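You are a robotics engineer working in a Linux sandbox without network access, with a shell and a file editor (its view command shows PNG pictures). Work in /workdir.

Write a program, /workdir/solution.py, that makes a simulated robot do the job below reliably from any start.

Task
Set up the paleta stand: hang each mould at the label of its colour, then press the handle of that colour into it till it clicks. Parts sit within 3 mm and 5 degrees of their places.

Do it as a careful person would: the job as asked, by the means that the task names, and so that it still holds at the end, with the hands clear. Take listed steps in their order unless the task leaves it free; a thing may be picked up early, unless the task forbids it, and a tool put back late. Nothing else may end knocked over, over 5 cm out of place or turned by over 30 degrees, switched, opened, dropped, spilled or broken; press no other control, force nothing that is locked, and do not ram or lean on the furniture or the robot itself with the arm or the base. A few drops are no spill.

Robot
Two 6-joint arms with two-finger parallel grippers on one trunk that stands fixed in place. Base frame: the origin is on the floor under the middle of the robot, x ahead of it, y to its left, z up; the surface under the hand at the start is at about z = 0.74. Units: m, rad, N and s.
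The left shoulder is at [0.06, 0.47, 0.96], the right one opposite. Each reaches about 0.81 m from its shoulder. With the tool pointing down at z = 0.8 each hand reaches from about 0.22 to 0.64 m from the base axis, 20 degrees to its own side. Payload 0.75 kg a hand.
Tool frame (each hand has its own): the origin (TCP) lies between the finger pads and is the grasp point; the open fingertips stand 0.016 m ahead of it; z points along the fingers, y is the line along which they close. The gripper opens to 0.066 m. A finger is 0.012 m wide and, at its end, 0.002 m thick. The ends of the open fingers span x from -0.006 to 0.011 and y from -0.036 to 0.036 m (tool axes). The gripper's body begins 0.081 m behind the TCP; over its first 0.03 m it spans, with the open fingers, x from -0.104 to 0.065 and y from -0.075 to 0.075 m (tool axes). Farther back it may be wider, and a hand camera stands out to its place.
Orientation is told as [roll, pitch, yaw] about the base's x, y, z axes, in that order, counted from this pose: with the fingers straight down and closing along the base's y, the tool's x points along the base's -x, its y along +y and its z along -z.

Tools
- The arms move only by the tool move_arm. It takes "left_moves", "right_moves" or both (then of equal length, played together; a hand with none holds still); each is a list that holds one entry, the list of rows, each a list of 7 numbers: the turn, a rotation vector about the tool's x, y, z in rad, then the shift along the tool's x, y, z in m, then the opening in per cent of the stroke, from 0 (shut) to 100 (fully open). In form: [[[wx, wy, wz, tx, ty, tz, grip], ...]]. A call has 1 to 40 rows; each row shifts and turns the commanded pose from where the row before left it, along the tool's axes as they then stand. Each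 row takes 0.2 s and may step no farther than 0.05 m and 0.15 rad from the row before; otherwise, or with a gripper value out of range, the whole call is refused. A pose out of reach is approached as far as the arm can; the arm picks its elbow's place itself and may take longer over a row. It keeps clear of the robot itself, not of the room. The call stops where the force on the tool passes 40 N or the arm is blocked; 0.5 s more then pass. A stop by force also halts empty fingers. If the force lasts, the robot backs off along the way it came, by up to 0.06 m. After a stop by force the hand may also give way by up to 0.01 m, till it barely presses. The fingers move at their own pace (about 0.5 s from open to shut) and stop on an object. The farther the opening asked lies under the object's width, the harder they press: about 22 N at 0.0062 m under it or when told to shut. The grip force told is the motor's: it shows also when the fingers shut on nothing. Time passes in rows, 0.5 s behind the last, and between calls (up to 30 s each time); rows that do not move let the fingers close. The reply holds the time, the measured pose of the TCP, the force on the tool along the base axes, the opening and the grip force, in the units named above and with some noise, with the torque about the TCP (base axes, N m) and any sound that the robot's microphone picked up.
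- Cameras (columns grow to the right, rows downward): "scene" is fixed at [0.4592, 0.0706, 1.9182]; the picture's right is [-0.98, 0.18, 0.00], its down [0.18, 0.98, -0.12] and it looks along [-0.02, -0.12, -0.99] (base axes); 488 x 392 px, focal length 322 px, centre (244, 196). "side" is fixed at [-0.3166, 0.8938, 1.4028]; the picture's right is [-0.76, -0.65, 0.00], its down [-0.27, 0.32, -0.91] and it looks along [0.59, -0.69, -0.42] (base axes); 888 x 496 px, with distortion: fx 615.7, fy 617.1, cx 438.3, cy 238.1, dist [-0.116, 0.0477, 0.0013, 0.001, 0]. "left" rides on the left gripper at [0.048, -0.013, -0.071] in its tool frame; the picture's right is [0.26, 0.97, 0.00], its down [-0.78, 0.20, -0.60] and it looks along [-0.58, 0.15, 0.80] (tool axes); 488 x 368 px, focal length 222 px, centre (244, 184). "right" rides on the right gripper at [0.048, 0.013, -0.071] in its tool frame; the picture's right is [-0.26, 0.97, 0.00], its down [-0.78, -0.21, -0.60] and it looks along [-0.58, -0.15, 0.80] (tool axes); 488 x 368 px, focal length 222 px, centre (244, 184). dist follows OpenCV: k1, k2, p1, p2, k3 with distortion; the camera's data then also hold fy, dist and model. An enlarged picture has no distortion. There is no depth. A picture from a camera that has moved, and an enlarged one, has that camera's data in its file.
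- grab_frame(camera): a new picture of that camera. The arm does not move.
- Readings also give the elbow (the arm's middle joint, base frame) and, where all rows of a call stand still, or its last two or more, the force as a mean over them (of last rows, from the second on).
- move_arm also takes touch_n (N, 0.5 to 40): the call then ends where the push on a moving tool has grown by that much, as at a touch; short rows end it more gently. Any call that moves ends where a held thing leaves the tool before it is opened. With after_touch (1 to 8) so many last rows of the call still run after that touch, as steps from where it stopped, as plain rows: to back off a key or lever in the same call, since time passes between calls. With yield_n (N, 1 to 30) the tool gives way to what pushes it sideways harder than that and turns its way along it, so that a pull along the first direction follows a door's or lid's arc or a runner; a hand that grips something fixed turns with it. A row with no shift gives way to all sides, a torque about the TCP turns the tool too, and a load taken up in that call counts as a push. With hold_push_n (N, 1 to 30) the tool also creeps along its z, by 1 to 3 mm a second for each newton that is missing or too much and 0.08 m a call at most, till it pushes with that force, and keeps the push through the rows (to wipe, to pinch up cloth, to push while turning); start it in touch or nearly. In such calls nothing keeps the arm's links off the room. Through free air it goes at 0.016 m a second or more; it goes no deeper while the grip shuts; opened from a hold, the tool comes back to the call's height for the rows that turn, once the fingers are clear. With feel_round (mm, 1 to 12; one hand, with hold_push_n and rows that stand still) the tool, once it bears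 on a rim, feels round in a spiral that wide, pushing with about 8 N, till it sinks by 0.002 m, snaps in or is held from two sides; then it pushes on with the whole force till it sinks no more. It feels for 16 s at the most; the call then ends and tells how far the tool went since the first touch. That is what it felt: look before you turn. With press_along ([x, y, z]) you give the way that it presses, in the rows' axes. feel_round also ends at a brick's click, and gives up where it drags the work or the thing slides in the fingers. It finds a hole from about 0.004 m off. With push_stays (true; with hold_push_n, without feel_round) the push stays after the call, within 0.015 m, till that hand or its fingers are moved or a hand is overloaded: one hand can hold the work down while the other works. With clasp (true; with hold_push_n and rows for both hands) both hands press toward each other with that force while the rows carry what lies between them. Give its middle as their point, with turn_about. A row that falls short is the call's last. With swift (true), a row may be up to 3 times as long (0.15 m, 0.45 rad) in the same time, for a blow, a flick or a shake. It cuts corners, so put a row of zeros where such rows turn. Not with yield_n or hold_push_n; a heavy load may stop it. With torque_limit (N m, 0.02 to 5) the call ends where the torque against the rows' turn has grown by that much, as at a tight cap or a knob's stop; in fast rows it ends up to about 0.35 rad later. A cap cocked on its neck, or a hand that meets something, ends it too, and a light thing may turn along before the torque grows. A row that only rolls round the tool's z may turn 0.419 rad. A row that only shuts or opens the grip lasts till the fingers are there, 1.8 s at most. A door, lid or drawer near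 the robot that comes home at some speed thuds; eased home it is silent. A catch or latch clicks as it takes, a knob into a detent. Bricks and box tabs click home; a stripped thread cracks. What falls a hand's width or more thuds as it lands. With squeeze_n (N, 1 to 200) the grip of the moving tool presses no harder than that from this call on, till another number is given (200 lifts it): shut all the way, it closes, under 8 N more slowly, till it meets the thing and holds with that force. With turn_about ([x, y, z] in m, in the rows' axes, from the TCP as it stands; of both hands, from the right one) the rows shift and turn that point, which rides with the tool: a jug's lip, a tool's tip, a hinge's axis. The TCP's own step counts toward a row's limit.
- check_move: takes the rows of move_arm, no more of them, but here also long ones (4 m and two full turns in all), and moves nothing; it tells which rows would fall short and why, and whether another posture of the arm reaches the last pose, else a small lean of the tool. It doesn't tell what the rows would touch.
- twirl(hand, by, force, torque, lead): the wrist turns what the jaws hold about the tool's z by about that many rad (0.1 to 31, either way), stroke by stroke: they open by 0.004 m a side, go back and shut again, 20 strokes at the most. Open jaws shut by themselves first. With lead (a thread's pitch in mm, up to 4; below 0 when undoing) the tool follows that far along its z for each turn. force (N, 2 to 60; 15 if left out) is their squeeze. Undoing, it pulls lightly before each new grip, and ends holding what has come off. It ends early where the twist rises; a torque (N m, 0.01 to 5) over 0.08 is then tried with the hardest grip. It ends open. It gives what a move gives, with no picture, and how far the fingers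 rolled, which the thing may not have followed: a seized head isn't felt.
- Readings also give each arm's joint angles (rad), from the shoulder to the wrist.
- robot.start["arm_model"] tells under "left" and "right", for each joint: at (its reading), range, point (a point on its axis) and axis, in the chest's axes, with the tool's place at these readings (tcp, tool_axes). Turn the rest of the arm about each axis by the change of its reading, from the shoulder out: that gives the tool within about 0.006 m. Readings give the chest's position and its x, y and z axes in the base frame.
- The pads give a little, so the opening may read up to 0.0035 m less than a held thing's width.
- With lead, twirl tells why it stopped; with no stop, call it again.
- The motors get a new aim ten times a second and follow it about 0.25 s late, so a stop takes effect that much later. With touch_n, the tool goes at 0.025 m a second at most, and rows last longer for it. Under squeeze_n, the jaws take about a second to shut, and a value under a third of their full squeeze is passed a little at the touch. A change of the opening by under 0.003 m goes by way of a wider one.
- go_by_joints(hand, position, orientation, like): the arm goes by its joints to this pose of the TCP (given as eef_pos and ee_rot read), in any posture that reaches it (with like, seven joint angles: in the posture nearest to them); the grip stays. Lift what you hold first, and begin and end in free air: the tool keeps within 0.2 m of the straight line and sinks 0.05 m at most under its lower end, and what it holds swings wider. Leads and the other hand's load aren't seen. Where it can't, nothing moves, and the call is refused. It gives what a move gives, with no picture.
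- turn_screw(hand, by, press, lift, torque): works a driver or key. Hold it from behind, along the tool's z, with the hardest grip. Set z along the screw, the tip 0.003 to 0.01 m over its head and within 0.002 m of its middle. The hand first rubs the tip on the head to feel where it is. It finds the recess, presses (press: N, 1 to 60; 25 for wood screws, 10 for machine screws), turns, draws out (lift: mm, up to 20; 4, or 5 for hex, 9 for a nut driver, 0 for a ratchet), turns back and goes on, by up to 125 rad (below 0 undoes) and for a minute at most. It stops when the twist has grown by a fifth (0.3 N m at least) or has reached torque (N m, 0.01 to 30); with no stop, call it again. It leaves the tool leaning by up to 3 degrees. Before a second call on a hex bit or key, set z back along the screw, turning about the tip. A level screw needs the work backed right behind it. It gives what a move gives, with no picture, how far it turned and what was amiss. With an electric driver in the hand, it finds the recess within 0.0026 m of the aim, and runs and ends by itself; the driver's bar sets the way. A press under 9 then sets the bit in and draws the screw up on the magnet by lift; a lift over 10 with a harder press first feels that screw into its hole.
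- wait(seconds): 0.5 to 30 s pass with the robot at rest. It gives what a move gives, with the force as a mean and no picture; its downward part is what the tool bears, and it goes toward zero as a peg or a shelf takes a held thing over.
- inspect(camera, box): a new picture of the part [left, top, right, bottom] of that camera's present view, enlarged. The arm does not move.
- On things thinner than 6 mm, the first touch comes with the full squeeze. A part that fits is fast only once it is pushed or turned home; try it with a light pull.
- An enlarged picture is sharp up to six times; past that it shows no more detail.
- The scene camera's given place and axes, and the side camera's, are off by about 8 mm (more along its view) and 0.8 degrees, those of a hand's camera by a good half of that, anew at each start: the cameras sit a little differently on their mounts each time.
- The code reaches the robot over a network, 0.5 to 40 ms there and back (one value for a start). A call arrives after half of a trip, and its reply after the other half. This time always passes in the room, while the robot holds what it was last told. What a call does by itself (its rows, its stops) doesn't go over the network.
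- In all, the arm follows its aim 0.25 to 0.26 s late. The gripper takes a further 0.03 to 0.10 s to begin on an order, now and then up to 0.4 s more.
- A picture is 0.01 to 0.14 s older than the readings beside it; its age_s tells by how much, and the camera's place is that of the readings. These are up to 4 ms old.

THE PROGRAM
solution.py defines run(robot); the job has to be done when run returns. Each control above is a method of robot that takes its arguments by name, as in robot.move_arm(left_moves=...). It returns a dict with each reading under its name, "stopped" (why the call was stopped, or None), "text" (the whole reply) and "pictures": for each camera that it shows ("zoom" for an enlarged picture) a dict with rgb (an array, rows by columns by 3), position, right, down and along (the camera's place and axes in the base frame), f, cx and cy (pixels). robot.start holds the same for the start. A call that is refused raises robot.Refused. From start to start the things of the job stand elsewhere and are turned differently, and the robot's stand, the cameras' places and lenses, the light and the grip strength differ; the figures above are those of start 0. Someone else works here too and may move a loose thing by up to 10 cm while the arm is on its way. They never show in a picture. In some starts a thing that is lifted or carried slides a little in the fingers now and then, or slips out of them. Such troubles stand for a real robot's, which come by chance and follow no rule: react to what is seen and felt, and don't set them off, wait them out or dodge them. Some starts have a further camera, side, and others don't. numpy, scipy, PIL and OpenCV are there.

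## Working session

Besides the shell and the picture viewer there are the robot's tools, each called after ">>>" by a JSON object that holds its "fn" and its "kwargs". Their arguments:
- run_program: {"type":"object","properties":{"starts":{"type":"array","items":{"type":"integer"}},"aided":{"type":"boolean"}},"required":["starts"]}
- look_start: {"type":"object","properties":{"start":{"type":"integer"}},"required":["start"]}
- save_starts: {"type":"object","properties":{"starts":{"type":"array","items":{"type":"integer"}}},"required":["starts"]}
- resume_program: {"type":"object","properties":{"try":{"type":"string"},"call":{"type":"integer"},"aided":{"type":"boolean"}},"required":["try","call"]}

Start 0 reads:
time_s: 0.0
left_eef_pos: [0.3328, 0.1213, 1.0448]
left_ee_rot: [0.01, 0.008, 0.0]
left_ft_force: [-0.5, 0.5, 0.4]
left_torque: [0.02, 0.06, 0.06]
left_opening: 0.0659
left_finger_force: 0.1
left_joint angles: [0.908, 0.302, 0.0, 1.218, 0.0, 1.637, 0.906]
left_elbow: [0.1499, 0.355, 1.229]
right_eef_pos: [0.3502, -0.2295, 1.0342]
right_ee_rot: [-0.005, 0.005, 0.002]
right_ft_force: [0.4, -0.2, -1.0]
right_torque: [-0.01, -0.04, -0.01]
right_opening: 0.0659
right_finger_force: 0.0
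right_joint angles: [0.693, 0.066, 0.0, 1.576, 0.0, 1.508, 0.689]
right_elbow: [0.121, -0.419, 1.255]
chest position: [0.0001, 0.0001, 0.9601]
chest axes: [[1.0, 0.0, 0.0], [0.0, 1.0, 0.0], [0.0, 0.0, 1.0]]
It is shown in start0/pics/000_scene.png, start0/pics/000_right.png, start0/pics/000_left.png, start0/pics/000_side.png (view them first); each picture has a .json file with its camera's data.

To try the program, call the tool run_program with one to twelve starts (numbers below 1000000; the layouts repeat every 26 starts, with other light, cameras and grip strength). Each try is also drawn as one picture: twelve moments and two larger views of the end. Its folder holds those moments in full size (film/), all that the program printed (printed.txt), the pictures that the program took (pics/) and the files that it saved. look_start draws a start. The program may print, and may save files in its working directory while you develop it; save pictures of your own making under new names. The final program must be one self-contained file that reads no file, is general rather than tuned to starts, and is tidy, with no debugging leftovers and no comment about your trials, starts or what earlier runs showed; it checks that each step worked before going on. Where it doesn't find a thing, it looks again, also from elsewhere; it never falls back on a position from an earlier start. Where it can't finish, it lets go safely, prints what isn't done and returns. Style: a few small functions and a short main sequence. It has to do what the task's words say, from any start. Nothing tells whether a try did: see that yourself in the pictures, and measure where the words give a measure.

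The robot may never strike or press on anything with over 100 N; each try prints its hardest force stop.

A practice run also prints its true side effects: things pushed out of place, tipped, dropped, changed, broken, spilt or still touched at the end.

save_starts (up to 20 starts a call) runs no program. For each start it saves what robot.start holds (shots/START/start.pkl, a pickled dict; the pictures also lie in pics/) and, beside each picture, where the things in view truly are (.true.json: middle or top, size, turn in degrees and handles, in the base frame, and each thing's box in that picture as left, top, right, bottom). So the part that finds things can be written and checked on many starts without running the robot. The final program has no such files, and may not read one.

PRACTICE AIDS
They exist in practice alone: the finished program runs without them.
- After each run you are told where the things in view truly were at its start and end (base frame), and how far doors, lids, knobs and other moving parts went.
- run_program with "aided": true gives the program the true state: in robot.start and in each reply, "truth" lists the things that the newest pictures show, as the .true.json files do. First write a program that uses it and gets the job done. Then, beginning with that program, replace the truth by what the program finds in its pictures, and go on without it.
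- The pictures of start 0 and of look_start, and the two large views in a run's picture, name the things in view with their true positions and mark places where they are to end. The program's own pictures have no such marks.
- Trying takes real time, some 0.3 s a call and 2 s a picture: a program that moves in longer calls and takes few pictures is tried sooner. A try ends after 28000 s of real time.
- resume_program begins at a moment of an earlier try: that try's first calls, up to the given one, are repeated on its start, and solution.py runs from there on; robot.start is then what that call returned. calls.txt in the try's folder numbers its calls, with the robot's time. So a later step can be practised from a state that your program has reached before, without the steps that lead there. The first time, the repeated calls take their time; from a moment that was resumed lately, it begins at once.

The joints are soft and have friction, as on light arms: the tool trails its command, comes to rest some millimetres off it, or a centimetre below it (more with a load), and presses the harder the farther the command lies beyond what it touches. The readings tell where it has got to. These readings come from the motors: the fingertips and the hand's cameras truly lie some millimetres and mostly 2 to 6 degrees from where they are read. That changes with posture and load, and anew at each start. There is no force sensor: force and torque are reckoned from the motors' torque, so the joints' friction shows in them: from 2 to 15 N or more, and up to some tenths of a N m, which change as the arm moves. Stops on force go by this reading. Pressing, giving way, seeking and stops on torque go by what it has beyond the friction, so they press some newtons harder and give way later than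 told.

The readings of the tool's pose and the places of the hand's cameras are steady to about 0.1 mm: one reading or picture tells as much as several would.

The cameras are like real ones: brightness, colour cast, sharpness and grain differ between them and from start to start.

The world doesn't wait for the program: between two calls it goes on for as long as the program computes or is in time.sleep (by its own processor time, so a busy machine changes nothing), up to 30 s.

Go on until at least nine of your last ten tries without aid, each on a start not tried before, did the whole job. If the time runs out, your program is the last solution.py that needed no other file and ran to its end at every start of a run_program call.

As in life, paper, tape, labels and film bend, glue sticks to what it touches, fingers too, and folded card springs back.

```bash
cd /workdir; ls -laR . | head -50; for f in start0/pics/*.json; do echo $f; cat $f; echo; done; nproc; free -g; python3 -c "import cv2, numpy, scipy; print(cv2.__version__, numpy.__version__, scipy.__version__)"
```

```text
.:
total 16
drwxr-xr-x  4 agent agent 4096 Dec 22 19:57 .
drwxr-xr-x 22 root  root  4096 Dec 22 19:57 ..
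drwxr-xr-x  2 agent agent 4096 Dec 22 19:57 pics
drwxr-xr-x  3 agent agent 4096 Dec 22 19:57 start0

./pics:
total 8
drwxr-xr-x 2 agent agent 4096 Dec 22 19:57 .
drwxr-xr-x 4 agent agent 4096 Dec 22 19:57 ..

./start0:
total 12
drwxr-xr-x 3 agent agent 4096 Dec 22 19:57 .
drwxr-xr-x 4 agent agent 4096 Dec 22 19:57 ..
drwxr-xr-x 2 agent agent 4096 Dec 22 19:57 pics

./start0/pics:
total 1408
drwxr-xr-x 2 agent agent   4096 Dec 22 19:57 .
drwxr-xr-x 3 agent agent   4096 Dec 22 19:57 ..
-rw-r--r-- 1 agent agent    197 Jan  1  1970 000_left.json
-rw-r--r-- 1 agent agent 264619 Jan  1  1970 000_left.png
-rw-r--r-- 1 agent agent    199 Jan  1  1970 000_right.json
-rw-r--r-- 1 agent agent 251073 Jan  1  1970 000_right.png
-rw-r--r-- 1 agent agent    197 Jan  1  1970 000_scene.json
-rw-r--r-- 1 agent agent 284903 Jan  1  1970 000_scene.png
-rw-r--r-- 1 agent agent    275 Jan  1  1970 000_side.json
-rw-r--r-- 1 agent agent 608791 Jan  1  1970 000_side.png
start0/pics/000_left.json
{"position": [0.2857, 0.1073, 1.1166], "right": [-0.2543, 0.967, 0.0132], "down": [0.7802, 0.1971, 0.5936], "along": [0.5714, 0.1612, -0.8047], "f": 222.3, "cx": 244.0, "cy": 184.0, "age_s": 0.029}
start0/pics/000_right.json
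{"position": [0.3033, -0.2162, 1.1058], "right": [0.2545, 0.967, -0.0054], "down": [0.7791, -0.2018, 0.5936], "along": [0.573, -0.1553, -0.8047], "f": 222.3, "cx": 244.0, "cy": 184.0, "age_s": 0.017}
start0/pics/000_scene.json
{"position": [0.4592, 0.0706, 1.9182], "right": [-0.9835, 0.181, 0.0], "down": [0.1797, 0.9763, -0.1203], "along": [-0.0218, -0.1183, -0.9927], "f": 322.1, "cx": 244.0, "cy": 196.0, "age_s": 0.034}
start0/pics/000_side.json
{"position": [-0.3166, 0.8938, 1.4028], "right": [-0.7567, -0.6537, 0.0], "down": [-0.2725, 0.3154, -0.909], "along": [0.5943, -0.6879, -0.4168], "f": 615.7, "cx": 438.3, "cy": 238.1, "fy": 617.1, "dist": [-0.116, 0.0477, 0.0013, 0.001, 0], "model": "radial", "age_s": 0.075}
2
               total        used        free      shared  buff/cache   available
Mem:               3           0           3           0           0           3
Swap:              0           0           0
4.12.0 2.3.5 1.16.1
```

View /workdir/start0/pics/000_scene.png

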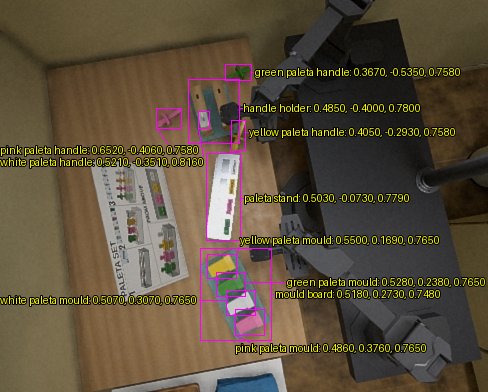

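View /workdir/start0/pics/000_right.png

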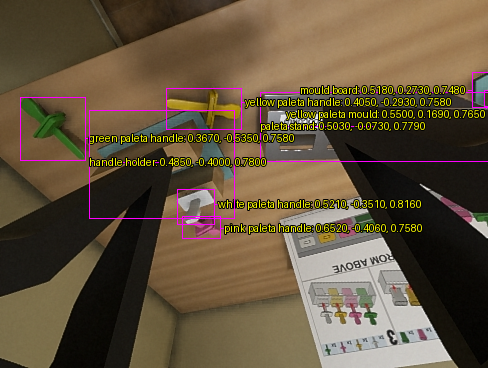

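View /workdir/start0/pics/000_left.png

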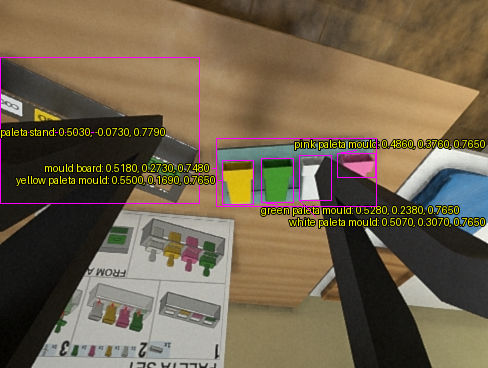

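View /workdir/start0/pics/000_side.png

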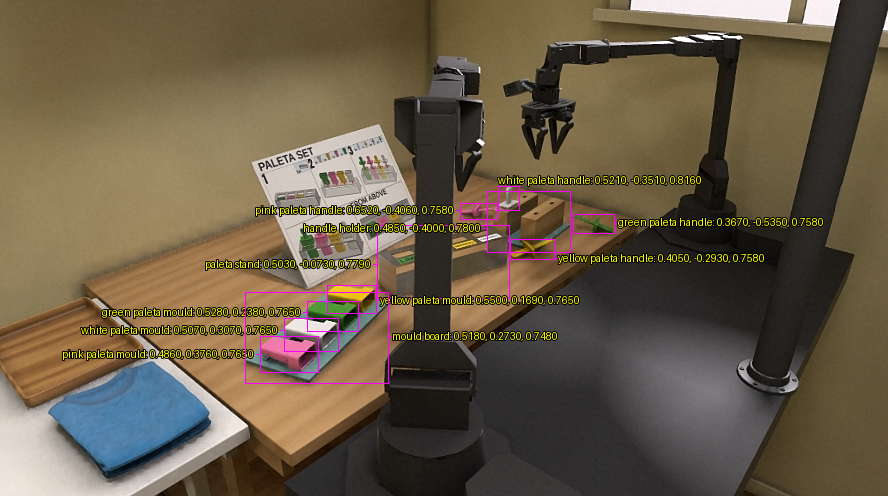

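>>> {"fn": "save_starts", "kwargs": {"starts": [0,1,2,3,4,5,6,7,8,9,10,11,12]}}

```text
shots/0: start.pkl, pics/000_scene.true.json, pics/000_right.true.json, pics/000_left.true.json, pics/000_side.true.json
shots/1: start.pkl, pics/000_scene.true.json, pics/000_right.true.json, pics/000_left.true.json, pics/000_side.true.json
shots/2: start.pkl, pics/000_scene.true.json, pics/000_right.true.json, pics/000_left.true.json, pics/000_side.true.json
shots/3: start.pkl, pics/000_scene.true.json, pics/000_right.true.json, pics/000_left.true.json, pics/000_side.true.json
shots/4: start.pkl, pics/000_scene.true.json, pics/000_right.true.json, pics/000_left.true.json, pics/000_side.true.json
shots/5: start.pkl, pics/000_scene.true.json, pics/000_right.true.json, pics/000_left.true.json, pics/000_side.true.json
shots/6: start.pkl, pics/000_scene.true.json, pics/000_right.true.json, pics/000_left.true.json, pics/000_side.true.json
shots/7: start.pkl, pics/000_scene.true.json, pics/000_right.true.json, pics/000_left.true.json, pics/000_side.true.json
shots/8: start.pkl, pics/000_scene.true.json, pics/000_right.true.json, pics/000_left.true.json, pics/000_side.true.json
shots/9: start.pkl, pics/000_scene.true.json, pics/000_right.true.json, pics/000_left.true.json, pics/000_side.true.json
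shots/10: start.pkl, pics/000_scene.true.json, pics/000_right.true.json, pics/000_left.true.json, pics/000_side.true.json
shots/11: start.pkl, pics/000_scene.true.json, pics/000_right.true.json, pics/000_left.true.json, pics/000_side.true.json
shots/12: start.pkl, pics/000_scene.true.json, pics/000_right.true.json, pics/000_left.true.json, pics/000_side.true.json
```

>>> {"fn": "look_start", "kwargs": {"start": 1}}

```text
time_s: 0.0
left_eef_pos: [0.3362, 0.1092, 1.0144]
left_ee_rot: [0.011, 0.011, -0.002]
left_ft_force: [1.4, 0.1, 0.7]
left_torque: [-0.01, -0.02, -0.02]
left_opening: 0.066
left_finger_force: 0.1
left_joint angles: [0.916, 0.346, 0.0, 1.253, 0.002, 1.559, 0.915]
left_elbow: [0.1561, 0.3451, 1.2219]
right_eef_pos: [0.314, -0.1641, 1.0399]
right_ee_rot: [-0.005, 0.005, 0.002]
right_ft_force: [-0.1, -0.1, -0.1]
right_torque: [0.01, 0.01, 0.02]
right_opening: 0.066
right_finger_force: 0.0
right_joint angles: [0.878, 0.134, 0.0, 1.468, 0.0, 1.546, 0.876]
right_elbow: [0.1239, -0.3939, 1.249]
chest position: [0.0, -0.0002, 0.9599]
chest axes: [[1.0, 0.0, 0.0], [0.0, 1.0, 0.0], [0.0, 0.0, 1.0]]
pictures: runs/002_start1/pics/000_scene.png, runs/002_start1/pics/000_right.png, runs/002_start1/pics/000_left.png, runs/002_start1/pics/000_side.png
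```

>>> {"fn": "save_starts", "kwargs": {"starts": [13,14,15,16,17,18,19,20,21,22,23,24,25]}}

```text
shots/13: start.pkl, pics/000_scene.true.json, pics/000_right.true.json, pics/000_left.true.json, pics/000_side.true.json
shots/14: start.pkl, pics/000_scene.true.json, pics/000_right.true.json, pics/000_left.true.json, pics/000_side.true.json
shots/15: start.pkl, pics/000_scene.true.json, pics/000_right.true.json, pics/000_left.true.json, pics/000_side.true.json
shots/16: start.pkl, pics/000_scene.true.json, pics/000_right.true.json, pics/000_left.true.json, pics/000_side.true.json
shots/17: start.pkl, pics/000_scene.true.json, pics/000_right.true.json, pics/000_left.true.json, pics/000_side.true.json
shots/18: start.pkl, pics/000_scene.true.json, pics/000_right.true.json, pics/000_left.true.json, pics/000_side.true.json
shots/19: start.pkl, pics/000_scene.true.json, pics/000_right.true.json, pics/000_left.true.json, pics/000_side.true.json
shots/20: start.pkl, pics/000_scene.true.json, pics/000_right.true.json, pics/000_left.true.json, pics/000_side.true.json
shots/21: start.pkl, pics/000_scene.true.json, pics/000_right.true.json, pics/000_left.true.json, pics/000_side.true.json
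shots/22: start.pkl, pics/000_scene.true.json, pics/000_right.true.json, pics/000_left.true.json, pics/000_side.true.json
shots/23: start.pkl, pics/000_scene.true.json, pics/000_right.true.json, pics/000_left.true.json, pics/000_side.true.json
shots/24: start.pkl, pics/000_scene.true.json, pics/000_right.true.json, pics/000_left.true.json, pics/000_side.true.json
shots/25: start.pkl, pics/000_scene.true.json, pics/000_right.true.json, pics/000_left.true.json, pics/000_side.true.json
```

```bash
cd /workdir; ls -R shots/0; cat shots/0/pics/000_scene.true.json; python3 -c "
import pickle
d=pickle.load(open('shots/0/start.pkl','rb'))
for k,v in d.items():
    if k=='pictures':
        for c,p in v.items(): print(c,{a:(b if a!='rgb' else b.shape) for a,b in p.items()})
    else: print(k,repr(v))
"
```

```text
shots/0:
pics
start.pkl

shots/0/pics:
000_left.json
000_left.png
000_left.true.json
000_right.json
000_right.png
000_right.true.json
000_scene.json
000_scene.png
000_scene.true.json
000_side.json
000_side.png
000_side.true.json
{"time_s": 0.0, "things": [{"name": "paleta stand", "centre": [0.503, -0.073, 0.779], "size": [0.3, 0.09, 0.078], "yaw": -107.0, "tilt": 0, "foot_top_z": [0.74, 0.818], "box": [206, 153, 240, 240]}, {"name": "green paleta mould", "centre": [0.528, 0.238, 0.765], "size": [0.056, 0.031, 0.088], "yaw": -73.0, "tilt": 90, "foot_top_z": [0.75, 0.781], "box": [216, 272, 245, 296]}, {"name": "pink paleta mould", "centre": [0.486, 0.376, 0.765], "size": [0.056, 0.031, 0.088], "yaw": -73.0, "tilt": 90, "foot_top_z": [0.75, 0.781], "box": [235, 309, 264, 335]}, {"name": "yellow paleta mould", "centre": [0.55, 0.169, 0.765], "size": [0.056, 0.031, 0.088], "yaw": -73.0, "tilt": 90, "foot_top_z": [0.75, 0.781], "box": [207, 254, 236, 278]}, {"name": "white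 paleta mould", "centre": [0.507, 0.307, 0.765], "size": [0.056, 0.031, 0.088], "yaw": -73.0, "tilt": 90, "foot_top_z": [0.75, 0.781], "box": [226, 290, 255, 315]}, {"name": "green paleta handle", "centre": [0.367, -0.535, 0.758], "size": [0.056, 0.031, 0.113], "yaw": 112.0, "tilt": 105, "foot_top_z": [0.728, 0.788], "box": [225, 64, 251, 80]}, {"name": "pink paleta handle", "centre": [0.652, -0.406, 0.758], "size": [0.056, 0.031, 0.113], "yaw": -71.0, "tilt": 105, "foot_top_z": [0.728, 0.788], "box": [156, 108, 181, 128]}, {"name": "yellow paleta handle", "centre": [0.405, -0.293, 0.758], "size": [0.056, 0.031, 0.113], "yaw": -31.0, "tilt": 105, "foot_top_z": [0.728, 0.788], "box": [231, 120, 245, 150]}, {"name": "white paleta handle", "centre": [0.521, -0.351, 0.816], "size": [0.056, 0.031, 0.113], "yaw": -85.0, "tilt": 0, "foot_top_z": [0.76, 0.873], "box": [198, 111, 209, 128]}, {"name": "handle holder", "centre": [0.485, -0.4, 0.78], "size": [0.2, 0.15, 0.08], "yaw": -85.0, "tilt": 0, "foot_top_z": [0.74, 0.82], "box": [188, 79, 239, 143]}, {"name": "mould board", "centre": [0.518, 0.273, 0.748], "size": [0.29, 0.14, 0.017], "yaw": -73.0, "tilt": 0, "foot_top_z": [0.74, 0.757], "box": [200, 248, 271, 340]}]}stopped None
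text 'time_s: 0.0\nleft_eef_pos: [0.3328, 0.1213, 1.0448]\nleft_ee_rot: [0.01, 0.008, 0.0]\nleft_ft_force: [-0.5, 0.5, 0.4]\nleft_torque: [0.02, 0.06, 0.06]\nleft_opening: 0.0659\nleft_finger_force: 0.1\nleft_joint angles: [0.908, 0.302, 0.0, 1.218, 0.0, 1.637, 0.906]\nleft_elbow: [0.1499, 0.355, 1.229]\nright_eef_pos: [0.3502, -0.2295, 1.0342]\nright_ee_rot: [-0.005, 0.005, 0.002]\nright_ft_force: [0.4, -0.2, -1.0]\nright_torque: [-0.01, -0.04, -0.01]\nright_opening: 0.0659\nright_finger_force: 0.0\nright_joint angles: [0.693, 0.066, 0.0, 1.576, 0.0, 1.508, 0.689]\nright_elbow: [0.121, -0.419, 1.255]\nchest position: [0.0001, 0.0001, 0.9601]\nchest axes: [[1.0, 0.0, 0.0], [0.0, 1.0, 0.0], [0.0, 0.0, 1.0]]'
time_s 0.0
left_eef_pos [0.3328, 0.1213, 1.0448]
left_ee_rot [0.01, 0.008, 0.0]
left_ft_force [-0.5, 0.5, 0.4]
left_torque [0.02, 0.06, 0.06]
left_opening 0.0659
left_finger_force 0.1
left_joint angles [0.908, 0.302, 0.0, 1.218, 0.0, 1.637, 0.906]
left_elbow [0.1499, 0.355, 1.229]
right_eef_pos [0.3502, -0.2295, 1.0342]
right_ee_rot [-0.005, 0.005, 0.002]
right_ft_force [0.4, -0.2, -1.0]
right_torque [-0.01, -0.04, -0.01]
right_opening 0.0659
right_finger_force 0.0
right_joint angles [0.693, 0.066, 0.0, 1.576, 0.0, 1.508, 0.689]
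right_elbow [0.121, -0.419, 1.255]
chest position [0.0001, 0.0001, 0.9601]
chest axes [[1.0, 0.0, 0.0], [0.0, 1.0, 0.0], [0.0, 0.0, 1.0]]
scene {'position': array([0.4592, 0.0706, 1.9182]), 'right': array([-0.9835,  0.181 ,  0.    ]), 'down': array([ 0.1797,  0.9763, -0.1203]), 'along': array([-0.0218, -0.1183, -0.9927]), 'f': 322.1, 'cx': 244.0, 'cy': 196.0, 'age_s': 0.034, 'rgb': (392, 488, 3)}
right {'position': array([ 0.3033, -0.2162,  1.1058]), 'right': array([ 0.2545,  0.967 , -0.0054]), 'down': array([ 0.7791, -0.2018,  0.5936]), 'along': array([ 0.573 , -0.1553, -0.8047]), 'f': 222.3, 'cx': 244.0, 'cy': 184.0, 'age_s': 0.017, 'rgb': (368, 488, 3)}
left {'position': array([0.2857, 0.1073, 1.1166]), 'right': array([-0.2543,  0.967 ,  0.0132]), 'down': array([0.7802, 0.1971, 0.5936]), 'along': array([ 0.5714,  0.1612, -0.8047]), 'f': 222.3, 'cx': 244.0, 'cy': 184.0, 'age_s': 0.029, 'rgb': (368, 488, 3)}
side {'position': array([-0.3166,  0.8938,  1.4028]), 'right': array([-0.7567, -0.6537,  0.    ]), 'down': array([-0.2725,  0.3154, -0.909 ]), 'along': array([ 0.5943, -0.6879, -0.4168]), 'f': 615.7, 'cx': 438.3, 'cy': 238.1, 'fy': 617.1, 'dist': array([-0.116 ,  0.0477,  0.0013,  0.001 ,  0.    ]), 'model': 'radial', 'age_s': 0.075, 'rgb': (496, 888, 3)}
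arm_model {'left': {'at': [0.90705, 0.30142, 0.0, 1.21737, 0.00035, 1.6366, 0.90565], 'range': [[-3.05433, 3.05433], [-1.81514, 1.22173], [0.0, 0.0], [0.03491, 3.10669], [-3.05433, 3.05433], [-1.8326, 2.19911], [-3.05433, 3.05433]], 'point': [[0.06, 0.47, -0.0481], [0.06, 0.47, 0.0], [0.06, 0.47, 0.0], [0.1499, 0.3551, 0.2688], [0.2729, 0.1977, 0.2792], [0.3344, 0.1191, 0.2844], [0.3335, 0.1202, 0.1797]], 'axis': [[0.0, 0.0, -1.0], [0.7877, 0.616, 0.0], [0.0, 0.0, 0.0], [0.7877, 0.616, 0.0], [-0.6152, 0.7867, -0.052], [0.7878, 0.616, -0.0003], [0.0088, -0.0107, 0.9999]], 'slides': [False, False, False, False, False, False, False], 'tcp': [0.3328, 0.1212, 0.0847], 'tool_axes': [[-1.0, 0.0007, 0.008], [0.0008, 0.9999, 0.0107], [-0.008, 0.0107, -0.9999]]}, 'right': {'at': [0.6922, 0.06632, 0.0, 1.57603, 0.00017, 1.50762, 0.68906], 'range': [[-3.05433, 3.05433], [-1.81514, 1.22173], [0.0, 0.0], [0.03491, 3.10669], [-3.05433, 3.05433], [-1.8326, 2.19911], [-3.05433, 3.05433]], 'point': [[0.06, -0.47, -0.048], [0.06, -0.47, 0.0], [0.06, -0.47, 0.0], [0.1211, -0.4194, 0.2954], [0.2746, -0.2921, 0.2811], [0.3514, -0.2284, 0.2739], [0.3507, -0.229, 0.1692]], 'axis': [[0.0, 0.0, 1.0], [-0.6382, 0.7699, 0.0], [0.0, 0.0, 0.0], [-0.6382, 0.7699, 0.0], [0.7679, 0.6366, -0.0715], [-0.6382, 0.7699, 0.0002], [-0.0067, -0.0053, -1.0]], 'slides': [False, False, False, False, False, False, False], 'tcp': [0.3502, -0.2295, 0.0742], 'tool_axes': [[-1.0, -0.0022, 0.0059], [-0.0022, 1.0, -0.0053], [-0.0059, -0.0053, -1.0]]}}
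```

```bash
cd /workdir; mkdir -p dev tmp; python3 -c "
import json,pickle
for s in range(26):
    t=json.load(open(f'shots/{s}/pics/000_scene.true.json'))
    d=pickle.load(open(f'shots/{s}/start.pkl','rb'))
    print('---',s,list(d['pictures']),d['left_eef_pos'],d['right_eef_pos'],d['pictures']['scene']['position'],d['pictures']['scene']['f'],d['pictures']['scene']['rgb'].shape,d['pictures']['left']['f'],d['pictures']['left']['rgb'].shape)
    for th in t['things']:
        print('   ',th['name'].ljust(22),th['centre'],th['size'],th['yaw'],th['tilt'],{k:v for k,v in th.items() if k not in('name','centre','size','yaw','tilt','box','foot_top_z')} or '')
" | cut -c1-200 | head -170
```

```text
--- 0 ['scene', 'right', 'left', 'side'] [0.3328, 0.1213, 1.0448] [0.3502, -0.2295, 1.0342] [0.4592 0.0706 1.9182] 322.1 (392, 488, 3) 222.3 (368, 488, 3)
    paleta stand           [0.503, -0.073, 0.779] [0.3, 0.09, 0.078] -107.0 0 
    green paleta mould     [0.528, 0.238, 0.765] [0.056, 0.031, 0.088] -73.0 90 
    pink paleta mould      [0.486, 0.376, 0.765] [0.056, 0.031, 0.088] -73.0 90 
    yellow paleta mould    [0.55, 0.169, 0.765] [0.056, 0.031, 0.088] -73.0 90 
    white paleta mould     [0.507, 0.307, 0.765] [0.056, 0.031, 0.088] -73.0 90 
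    green paleta handle    [0.367, -0.535, 0.758] [0.056, 0.031, 0.113] 112.0 105 
    pink paleta handle     [0.652, -0.406, 0.758] [0.056, 0.031, 0.113] -71.0 105 
    yellow paleta handle   [0.405, -0.293, 0.758] [0.056, 0.031, 0.113] -31.0 105 
    white paleta handle    [0.521, -0.351, 0.816] [0.056, 0.031, 0.113] -85.0 0 
    handle holder          [0.485, -0.4, 0.78] [0.2, 0.15, 0.08] -85.0 0 
    mould board            [0.518, 0.273, 0.748] [0.29, 0.14, 0.017] -73.0 0 
--- 1 ['scene', 'right', 'left', 'side'] [0.3362, 0.1092, 1.0144] [0.314, -0.1641, 1.0399] [ 0.5517 -0.1907  1.8312] 357.7 (392, 488, 3) 222.3 (368, 488, 3)
    paleta stand           [0.49, -0.039, 0.779] [0.3, 0.09, 0.078] -78.0 0 
    green paleta mould     [0.464, 0.244, 0.765] [0.056, 0.031, 0.088] -92.0 90 
    pink paleta mould      [0.47, 0.388, 0.765] [0.056, 0.031, 0.088] -92.0 90 
    yellow paleta mould    [0.461, 0.173, 0.765] [0.056, 0.031, 0.088] -92.0 90 
    white paleta mould     [0.467, 0.316, 0.765] [0.056, 0.031, 0.088] -92.0 90 
    green paleta handle    [0.375, -0.425, 0.796] [0.056, 0.031, 0.113] 113.0 5 
    pink paleta handle     [0.585, -0.328, 0.758] [0.056, 0.031, 0.113] -34.0 105 
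    yellow paleta handle   [0.324, -0.287, 0.758] [0.056, 0.031, 0.113] 9.0 105 
    white paleta handle    [0.494, -0.306, 0.816] [0.056, 0.031, 0.113] -88.0 0 
    mould board            [0.465, 0.28, 0.748] [0.29, 0.14, 0.017] -92.0 0 
    handle holder          [0.456, -0.352, 0.78] [0.2, 0.15, 0.08] -88.0 0 
    paleta leaflet         [0.731, -0.007, 0.873] [0.42, 0.193, 0.265] -89.0 0 
--- 2 ['scene', 'right', 'left', 'side'] [0.3785, 0.1781, 0.9784] [0.3438, -0.0857, 1.0298] [-0.1395  0.0046  1.4765] 241.5 (392, 488, 3) 222.3 (368, 488, 3)
    paleta stand           [0.448, 0.0, 0.779] [0.3, 0.09, 0.078] -90.0 0 
    green paleta mould     [0.386, 0.3, 0.765] [0.056, 0.031, 0.088] -107.0 90 
    pink paleta mould      [0.429, 0.437, 0.765] [0.056, 0.031, 0.088] -107.0 90 
    yellow paleta mould    [0.364, 0.231, 0.765] [0.056, 0.031, 0.088] -107.0 90 
    white paleta mould     [0.408, 0.369, 0.765] [0.056, 0.031, 0.088] -107.0 90 
    green paleta handle    [0.281, -0.268, 0.754] [0.056, 0.031, 0.113] -93.0 82 
    pink paleta handle     [0.438, -0.345, 0.816] [0.056, 0.031, 0.113] -90.0 0 
    yellow paleta handle   [0.4, -0.206, 0.762] [0.056, 0.031, 0.113] 161.0 83 
    white paleta handle    [0.539, -0.187, 0.758] [0.056, 0.031, 0.113] 44.0 105 
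    mould board            [0.397, 0.334, 0.748] [0.29, 0.14, 0.017] -107.0 0 
    handle holder          [0.398, -0.3, 0.78] [0.2, 0.15, 0.08] -90.0 0 
    paleta leaflet         [0.672, -0.035, 0.873] [0.42, 0.193, 0.265] -82.0 0 
--- 3 ['scene', 'right', 'left', 'side'] [0.3269, 0.136, 1.0075] [0.3399, -0.0996, 1.0324] [ 0.6753 -0.109   1.8861] 398.3 (392, 488, 3) 222.3 (368, 488, 3)
    paleta stand           [0.498, -0.004, 0.779] [0.3, 0.09, 0.078] -96.0 0 
    green paleta mould     [0.443, 0.296, 0.765] [0.056, 0.031, 0.088] -87.0 90 
    pink paleta mould      [0.435, 0.439, 0.765] [0.056, 0.031, 0.088] -87.0 90 
    yellow paleta mould    [0.447, 0.224, 0.765] [0.056, 0.031, 0.088] -87.0 90 
    white paleta mould     [0.439, 0.367, 0.765] [0.056, 0.031, 0.088] -87.0 90 
    green paleta handle    [0.302, -0.436, 0.758] [0.056, 0.031, 0.113] 140.0 105 
    pink paleta handle     [0.611, -0.359, 0.758] [0.056, 0.031, 0.113] -120.0 105 
    yellow paleta handle   [0.37, -0.252, 0.816] [0.056, 0.031, 0.113] -79.0 0 
    white paleta handle    [0.531, -0.249, 0.758] [0.056, 0.031, 0.113] -140.0 105 
    handle holder          [0.418, -0.289, 0.78] [0.2, 0.15, 0.08] -79.0 0 
    mould board            [0.441, 0.331, 0.748] [0.29, 0.14, 0.017] -87.0 0 
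    paleta leaflet         [0.718, -0.012, 0.873] [0.42, 0.193, 0.265] -78.0 0 
--- 4 ['scene', 'right', 'left', 'side'] [0.3076, 0.1758, 1.0739] [0.3364, -0.1091, 0.9796] [0.2695 0.0993 1.8176] 403.3 (392, 488, 3) 222.3 (368, 488, 3)
    paleta stand           [0.559, 0.007, 0.779] [0.3, 0.09, 0.078] -77.0 0 
    green paleta mould     [0.501, 0.29, 0.765] [0.056, 0.031, 0.088] -89.0 90 
    pink paleta mould      [0.498, 0.434, 0.765] [0.056, 0.031, 0.088] -89.0 90 
    yellow paleta mould    [0.502, 0.218, 0.765] [0.056, 0.031, 0.088] -89.0 90 
    white paleta mould     [0.499, 0.362, 0.765] [0.056, 0.031, 0.088] -89.0 90 
    green paleta handle    [0.453, -0.32, 0.816] [0.056, 0.031, 0.113] -90.0 0 
    pink paleta handle     [0.631, -0.275, 0.758] [0.056, 0.031, 0.113] -83.0 105 
    yellow paleta handle   [0.475, -0.144, 0.758] [0.056, 0.031, 0.113] -70.0 105 
    white paleta handle    [0.628, -0.214, 0.758] [0.056, 0.031, 0.113] 133.0 103 
    handle holder          [0.493, -0.275, 0.78] [0.2, 0.15, 0.08] -90.0 0 
    mould board            [0.5, 0.326, 0.748] [0.29, 0.14, 0.017] -89.0 0 
--- 5 ['scene', 'right', 'left', 'side'] [0.343, 0.0872, 0.9786] [0.4194, -0.2756, 1.0025] [ 0.6469 -0.2931  2.178 ] 510.0 (392, 488, 3) 222.3 (368, 488, 3)
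    paleta stand           [0.419, -0.099, 0.779] [0.3, 0.09, 0.078] -87.0 0 
    green paleta mould     [0.44, 0.195, 0.765] [0.056, 0.031, 0.088] -96.0 90 
    pink paleta mould      [0.456, 0.338, 0.765] [0.056, 0.031, 0.088] -96.0 90 
    yellow paleta mould    [0.433, 0.123, 0.765] [0.056, 0.031, 0.088] -96.0 90 
    white paleta mould     [0.448, 0.267, 0.765] [0.056, 0.031, 0.088] -96.0 90 
    green paleta handle    [0.314, -0.453, 0.816] [0.056, 0.031, 0.113] -108.0 0 
    pink paleta handle     [0.523, -0.473, 0.758] [0.056, 0.031, 0.113] -4.0 105 
    yellow paleta handle   [0.282, -0.306, 0.758] [0.056, 0.031, 0.113] -175.0 105 
    white paleta handle    [0.412, -0.331, 0.797] [0.056, 0.031, 0.113] 163.0 2 
    handle holder          [0.366, -0.422, 0.78] [0.2, 0.15, 0.08] -108.0 0 
    mould board            [0.444, 0.231, 0.748] [0.29, 0.14, 0.017] -96.0 0 
    paleta leaflet         [0.679, -0.105, 0.873] [0.42, 0.193, 0.265] -98.0 0 
--- 6 ['scene', 'right', 'left', 'side'] [0.3309, 0.1263, 1.0492] [0.4124, -0.2114, 0.9801] [ 0.7355 -0.2323  1.7847] 406.1 (392, 488, 3) 222.3 (368, 488, 3)
    paleta stand           [0.51, -0.043, 0.779] [0.3, 0.09, 0.078] 105.0 0 
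    green paleta mould     [0.449, 0.24, 0.765] [0.056, 0.031, 0.088] -88.0 90 
    pink paleta mould      [0.443, 0.384, 0.765] [0.056, 0.031, 0.088] -88.0 90 
    yellow paleta mould    [0.451, 0.168, 0.765] [0.056, 0.031, 0.088] -88.0 90 
    white paleta mould     [0.446, 0.312, 0.765] [0.056, 0.031, 0.088] -88.0 90 
    green paleta handle    [0.387, -0.422, 0.816] [0.056, 0.031, 0.113] -76.0 0 
    pink paleta handle     [0.548, -0.407, 0.756] [0.056, 0.031, 0.113] 76.0 90 
    yellow paleta handle   [0.365, -0.334, 0.816] [0.056, 0.031, 0.113] -76.0 0 
    white paleta handle    [0.613, -0.307, 0.758] [0.056, 0.031, 0.113] 61.0 105 
    handle holder          [0.414, -0.368, 0.78] [0.2, 0.15, 0.08] -76.0 0 
    mould board            [0.447, 0.276, 0.748] [0.29, 0.14, 0.017] -88.0 0 
    paleta leaflet         [0.734, -0.022, 0.873] [0.42, 0.193, 0.265] -92.0 0 
--- 7 ['scene', 'right', 'left', 'side'] [0.3352, 0.1153, 1.0189] [0.3045, -0.1811, 1.0883] [ 0.6165 -0.1682  1.904 ] 421.4 (392, 488, 3) 222.3 (368, 488, 3)
    paleta stand           [0.403, -0.06, 0.779] [0.3, 0.09, 0.078] -82.0 0 
    green paleta mould     [0.369, 0.252, 0.765] [0.056, 0.031, 0.088] -80.0 90 
    pink paleta mould      [0.345, 0.394, 0.765] [0.056, 0.031, 0.088] -80.0 90 
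    yellow paleta mould    [0.381, 0.181, 0.765] [0.056, 0.031, 0.088] -80.0 90 
    white paleta mould     [0.357, 0.323, 0.765] [0.056, 0.031, 0.088] -80.0 90 
    green paleta handle    [0.296, -0.504, 0.758] [0.056, 0.031, 0.113] -23.0 105 
    pink paleta handle     [0.399, -0.497, 0.758] [0.056, 0.031, 0.113] -112.0 105 
    yellow paleta handle   [0.258, -0.305, 0.758] [0.056, 0.031, 0.113] -102.0 105 
    white paleta handle    [0.452, -0.3, 0.816] [0.056, 0.031, 0.113] -91.0 0 
    mould board            [0.363, 0.288, 0.748] [0.29, 0.14, 0.017] -80.0 0 
    handle holder          [0.411, -0.344, 0.78] [0.2, 0.15, 0.08] -91.0 0 
    paleta leaflet         [0.672, -0.057, 0.873] [0.42, 0.193, 0.265] -100.0 0 
--- 8 ['scene', 'right', 'left', 'side'] [0.3787, 0.1774, 1.002] [0.3029, -0.1849, 1.0978] [0.7508 0.0752 1.8342] 378.9 (392, 488, 3) 222.3 (368, 488, 3)
    paleta stand           [0.495, -0.048, 0.779] [0.3, 0.09, 0.078] -73.0 0 
    green paleta mould     [0.466, 0.252, 0.765] [0.056, 0.031, 0.088] -95.0 90 
    pink paleta mould      [0.48, 0.396, 0.765] [0.056, 0.031, 0.088] -95.0 90 
    yellow paleta mould    [0.46, 0.181, 0.765] [0.056, 0.031, 0.088] -95.0 90 
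    white paleta mould     [0.473, 0.324, 0.765] [0.056, 0.031, 0.088] -95.0 90 
    green paleta handle    [0.347, -0.451, 0.764] [0.056, 0.031, 0.113] -128.0 110 
    pink paleta handle     [0.607, -0.436, 0.758] [0.056, 0.031, 0.113] 120.0 105 
    yellow paleta handle   [0.564, -0.245, 0.756] [0.056, 0.031, 0.113] 63.0 90 
    white paleta handle    [0.57, -0.365, 0.758] [0.056, 0.031, 0.113] -21.0 105 
    mould board            [0.47, 0.288, 0.748] [0.29, 0.14, 0.017] -95.0 0 
    handle holder          [0.446, -0.355, 0.78] [0.2, 0.15, 0.08] -102.0 0 
    paleta leaflet         [0.719, -0.024, 0.873] [0.42, 0.193, 0.265] -92.0 0 
--- 9 ['scene', 'right', 'left', 'side'] [0.3378, 0.1082, 1.0048] [0.3228, -0.1455, 1.0572] [0.678  0.0889 1.8449] 391.2 (392, 488, 3) 222.3 (368, 488, 3)
    paleta stand           [0.473, -0.056, 0.779] [0.3, 0.09, 0.078] -116.0 0 
    green paleta mould     [0.454, 0.246, 0.765] [0.056, 0.031, 0.088] -84.0 90 
    pink paleta mould      [0.44, 0.389, 0.765] [0.056, 0.031, 0.088] -84.0 90 
    yellow paleta mould    [0.461, 0.174, 0.765] [0.056, 0.031, 0.088] -84.0 90 
    white paleta mould     [0.447, 0.317, 0.765] [0.056, 0.031, 0.088] -84.0 90 
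    green paleta handle    [0.358, -0.485, 0.758] [0.056, 0.031, 0.113] 121.0 105 
    pink paleta handle     [0.541, -0.332, 0.753] [0.056, 0.031, 0.113] -128.0 78 
    yellow paleta handle   [0.325, -0.307, 0.763] [0.056, 0.031, 0.113] -161.0 100 
    white paleta handle    [0.462, -0.289, 0.816] [0.056, 0.031, 0.113] -90.0 0 
    mould board            [0.45, 0.282, 0.748] [0.29, 0.14, 0.017] -84.0 0 
    handle holder          [0.422, -0.334, 0.78] [0.2, 0.15, 0.08] -90.0 0 
    paleta leaflet         [0.724, -0.008, 0.873] [0.42, 0.193, 0.265] -93.0 0 
--- 10 ['scene', 'right', 'left', 'side'] [0.3428, 0.0894, 0.9794] [0.3094, -0.1732, 1.0698] [ 0.6028 -0.0262  1.8518] 383.8 (392, 488, 3) 222.3 (368, 488, 3)
    paleta stand           [0.584, -0.136, 0.779] [0.3, 0.09, 0.078] -84.0 0 
    green paleta mould     [0.498, 0.144, 0.765] [0.056, 0.031, 0.088] -90.0 90 
    pink paleta mould      [0.498, 0.288, 0.765] [0.056, 0.031, 0.088] -90.0 90 
    yellow paleta mould    [0.498, 0.072, 0.765] [0.056, 0.031, 0.088] -90.0 90 
    white paleta mould     [0.498, 0.216, 0.765] [0.056, 0.031, 0.088] -90.0 90 
    green paleta handle    [0.415, -0.483, 0.807] [0.056, 0.031, 0.113] 82.0 12 
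    pink paleta handle     [0.707, -0.479, 0.758] [0.056, 0.031, 0.113] 27.0 105 
    yellow paleta handle   [0.449, -0.3, 0.758] [0.056, 0.031, 0.113] -119.0 105 
    white paleta handle    [0.618, -0.424, 0.756] [0.056, 0.031, 0.113] 85.0 90 
    mould board            [0.498, 0.18, 0.748] [0.29, 0.14, 0.017] -90.0 0 
    handle holder          [0.49, -0.453, 0.78] [0.2, 0.15, 0.08] -94.0 0 
--- 11 ['scene', 'right', 'left', 'side'] [0.3192, 0.1543, 1.0616] [0.3258, -0.1391, 1.0474] [0.3634 0.2021 1.8341] 310.8 (392, 488, 3) 222.3 (368, 488, 3)
    paleta stand           [0.419, -0.058, 0.779] [0.3, 0.09, 0.078] -86.0 0 
    green paleta mould     [0.428, 0.251, 0.765] [0.056, 0.031, 0.088] -95.0 90 
    pink paleta mould      [0.441, 0.394, 0.765] [0.056, 0.031, 0.088] -95.0 90 
    yellow paleta mould    [0.421, 0.179, 0.765] [0.056, 0.031, 0.088] -95.0 90 
    white paleta mould     [0.434, 0.322, 0.765] [0.056, 0.031, 0.088] -95.0 90 
    green paleta handle    [0.24, -0.233, 0.771] [0.056, 0.031, 0.113] -154.0 112 
    pink paleta handle     [0.506, -0.365, 0.756] [0.056, 0.031, 0.113] 128.0 90 
    yellow paleta handle   [0.258, -0.165, 0.758] [0.056, 0.031, 0.113] 71.0 105 
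    white paleta handle    [0.506, -0.279, 0.756] [0.056, 0.031, 0.113] -75.0 90 
    handle holder          [0.385, -0.332, 0.78] [0.2, 0.15, 0.08] -92.0 0 
    mould board            [0.431, 0.287, 0.748] [0.29, 0.14, 0.017] -95.0 0 
    paleta leaflet         [0.672, -0.031, 0.873] [0.42, 0.193, 0.265] -100.0 0 
--- 12 ['scene', 'right', 'left', 'side'] [0.3129, 0.1664, 1.0796] [0.2624, -0.1228, 1.0758] [0.2076 0.2793 1.8209] 312.7 (392, 488, 3) 222.3 (368, 488, 3)
    paleta stand           [0.553, 0.013, 0.779] [0.3, 0.09, 0.078] -86.0 0 
    green paleta mould     [0.495, 0.3, 0.765] [0.056, 0.031, 0.088] -93.0 90 
    pink paleta mould      [0.502, 0.444, 0.765] [0.056, 0.031, 0.088] -93.0 90 
    yellow paleta mould    [0.492, 0.228, 0.765] [0.056, 0.031, 0.088] -93.0 90 
    white paleta mould     [0.498, 0.372, 0.765] [0.056, 0.031, 0.088] -93.0 90 
    green paleta handle    [0.383, -0.277, 0.758] [0.056, 0.031, 0.113] -159.0 105 
    pink paleta handle     [0.513, -0.449, 0.758] [0.056, 0.031, 0.113] -59.0 105 
    yellow paleta handle   [0.329, -0.203, 0.756] [0.056, 0.031, 0.113] -31.0 90 
    white paleta handle    [0.586, -0.251, 0.816] [0.056, 0.031, 0.113] -106.0 0 
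    mould board            [0.497, 0.336, 0.748] [0.29, 0.14, 0.017] -93.0 0 
    handle holder          [0.535, -0.284, 0.78] [0.2, 0.15, 0.08] -106.0 0 
--- 13 ['scene', 'right', 'left', 'side'] [0.2716, 0.1036, 1.0894] [0.3267, -0.1361, 1.0396] [ 0.1163 -0.225   1.8576] 417.6 (392, 488, 3) 222.3 (368, 488, 3)
    paleta stand           [0.551, -0.01, 0.779] [0.3, 0.09, 0.078] 92.0 0 
    green paleta mould     [0.481, 0.3, 0.765] [0.056, 0.031, 0.088] -95.0 90 
    pink paleta mould      [0.492, 0.443, 0.765] [0.056, 0.031, 0.088] -95.0 90 
    yellow paleta mould    [0.475, 0.228, 0.765] [0.056, 0.031, 0.088] -95.0 90 Exception ignored on flushing sys.stdout:
BrokenPipeError: [Errno 32] Broken pipe
```

```bash
cd /workdir; python3 -c "
import cv2,numpy as np
for k,rng in enumerate([range(0,9),range(9,18),range(18,26)]):
    ims=[]
    for s in rng:
        im=cv2.imread(f'shots/{s}/pics/000_scene.png'); im=cv2.resize(im,(610,490),interpolation=cv2.INTER_CUBIC)
        cv2.putText(im,str(s),(5,20),0,0.7,(0,255,255),2); ims.append(im)
    while len(ims)<9: ims.append(ims[0]*0)
    cv2.imwrite(f'tmp/m{k}.png',np.vstack([np.hstack(ims[i*3:i*3+3]) for i in range(3)]))
"
```

```text
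(no output)
```

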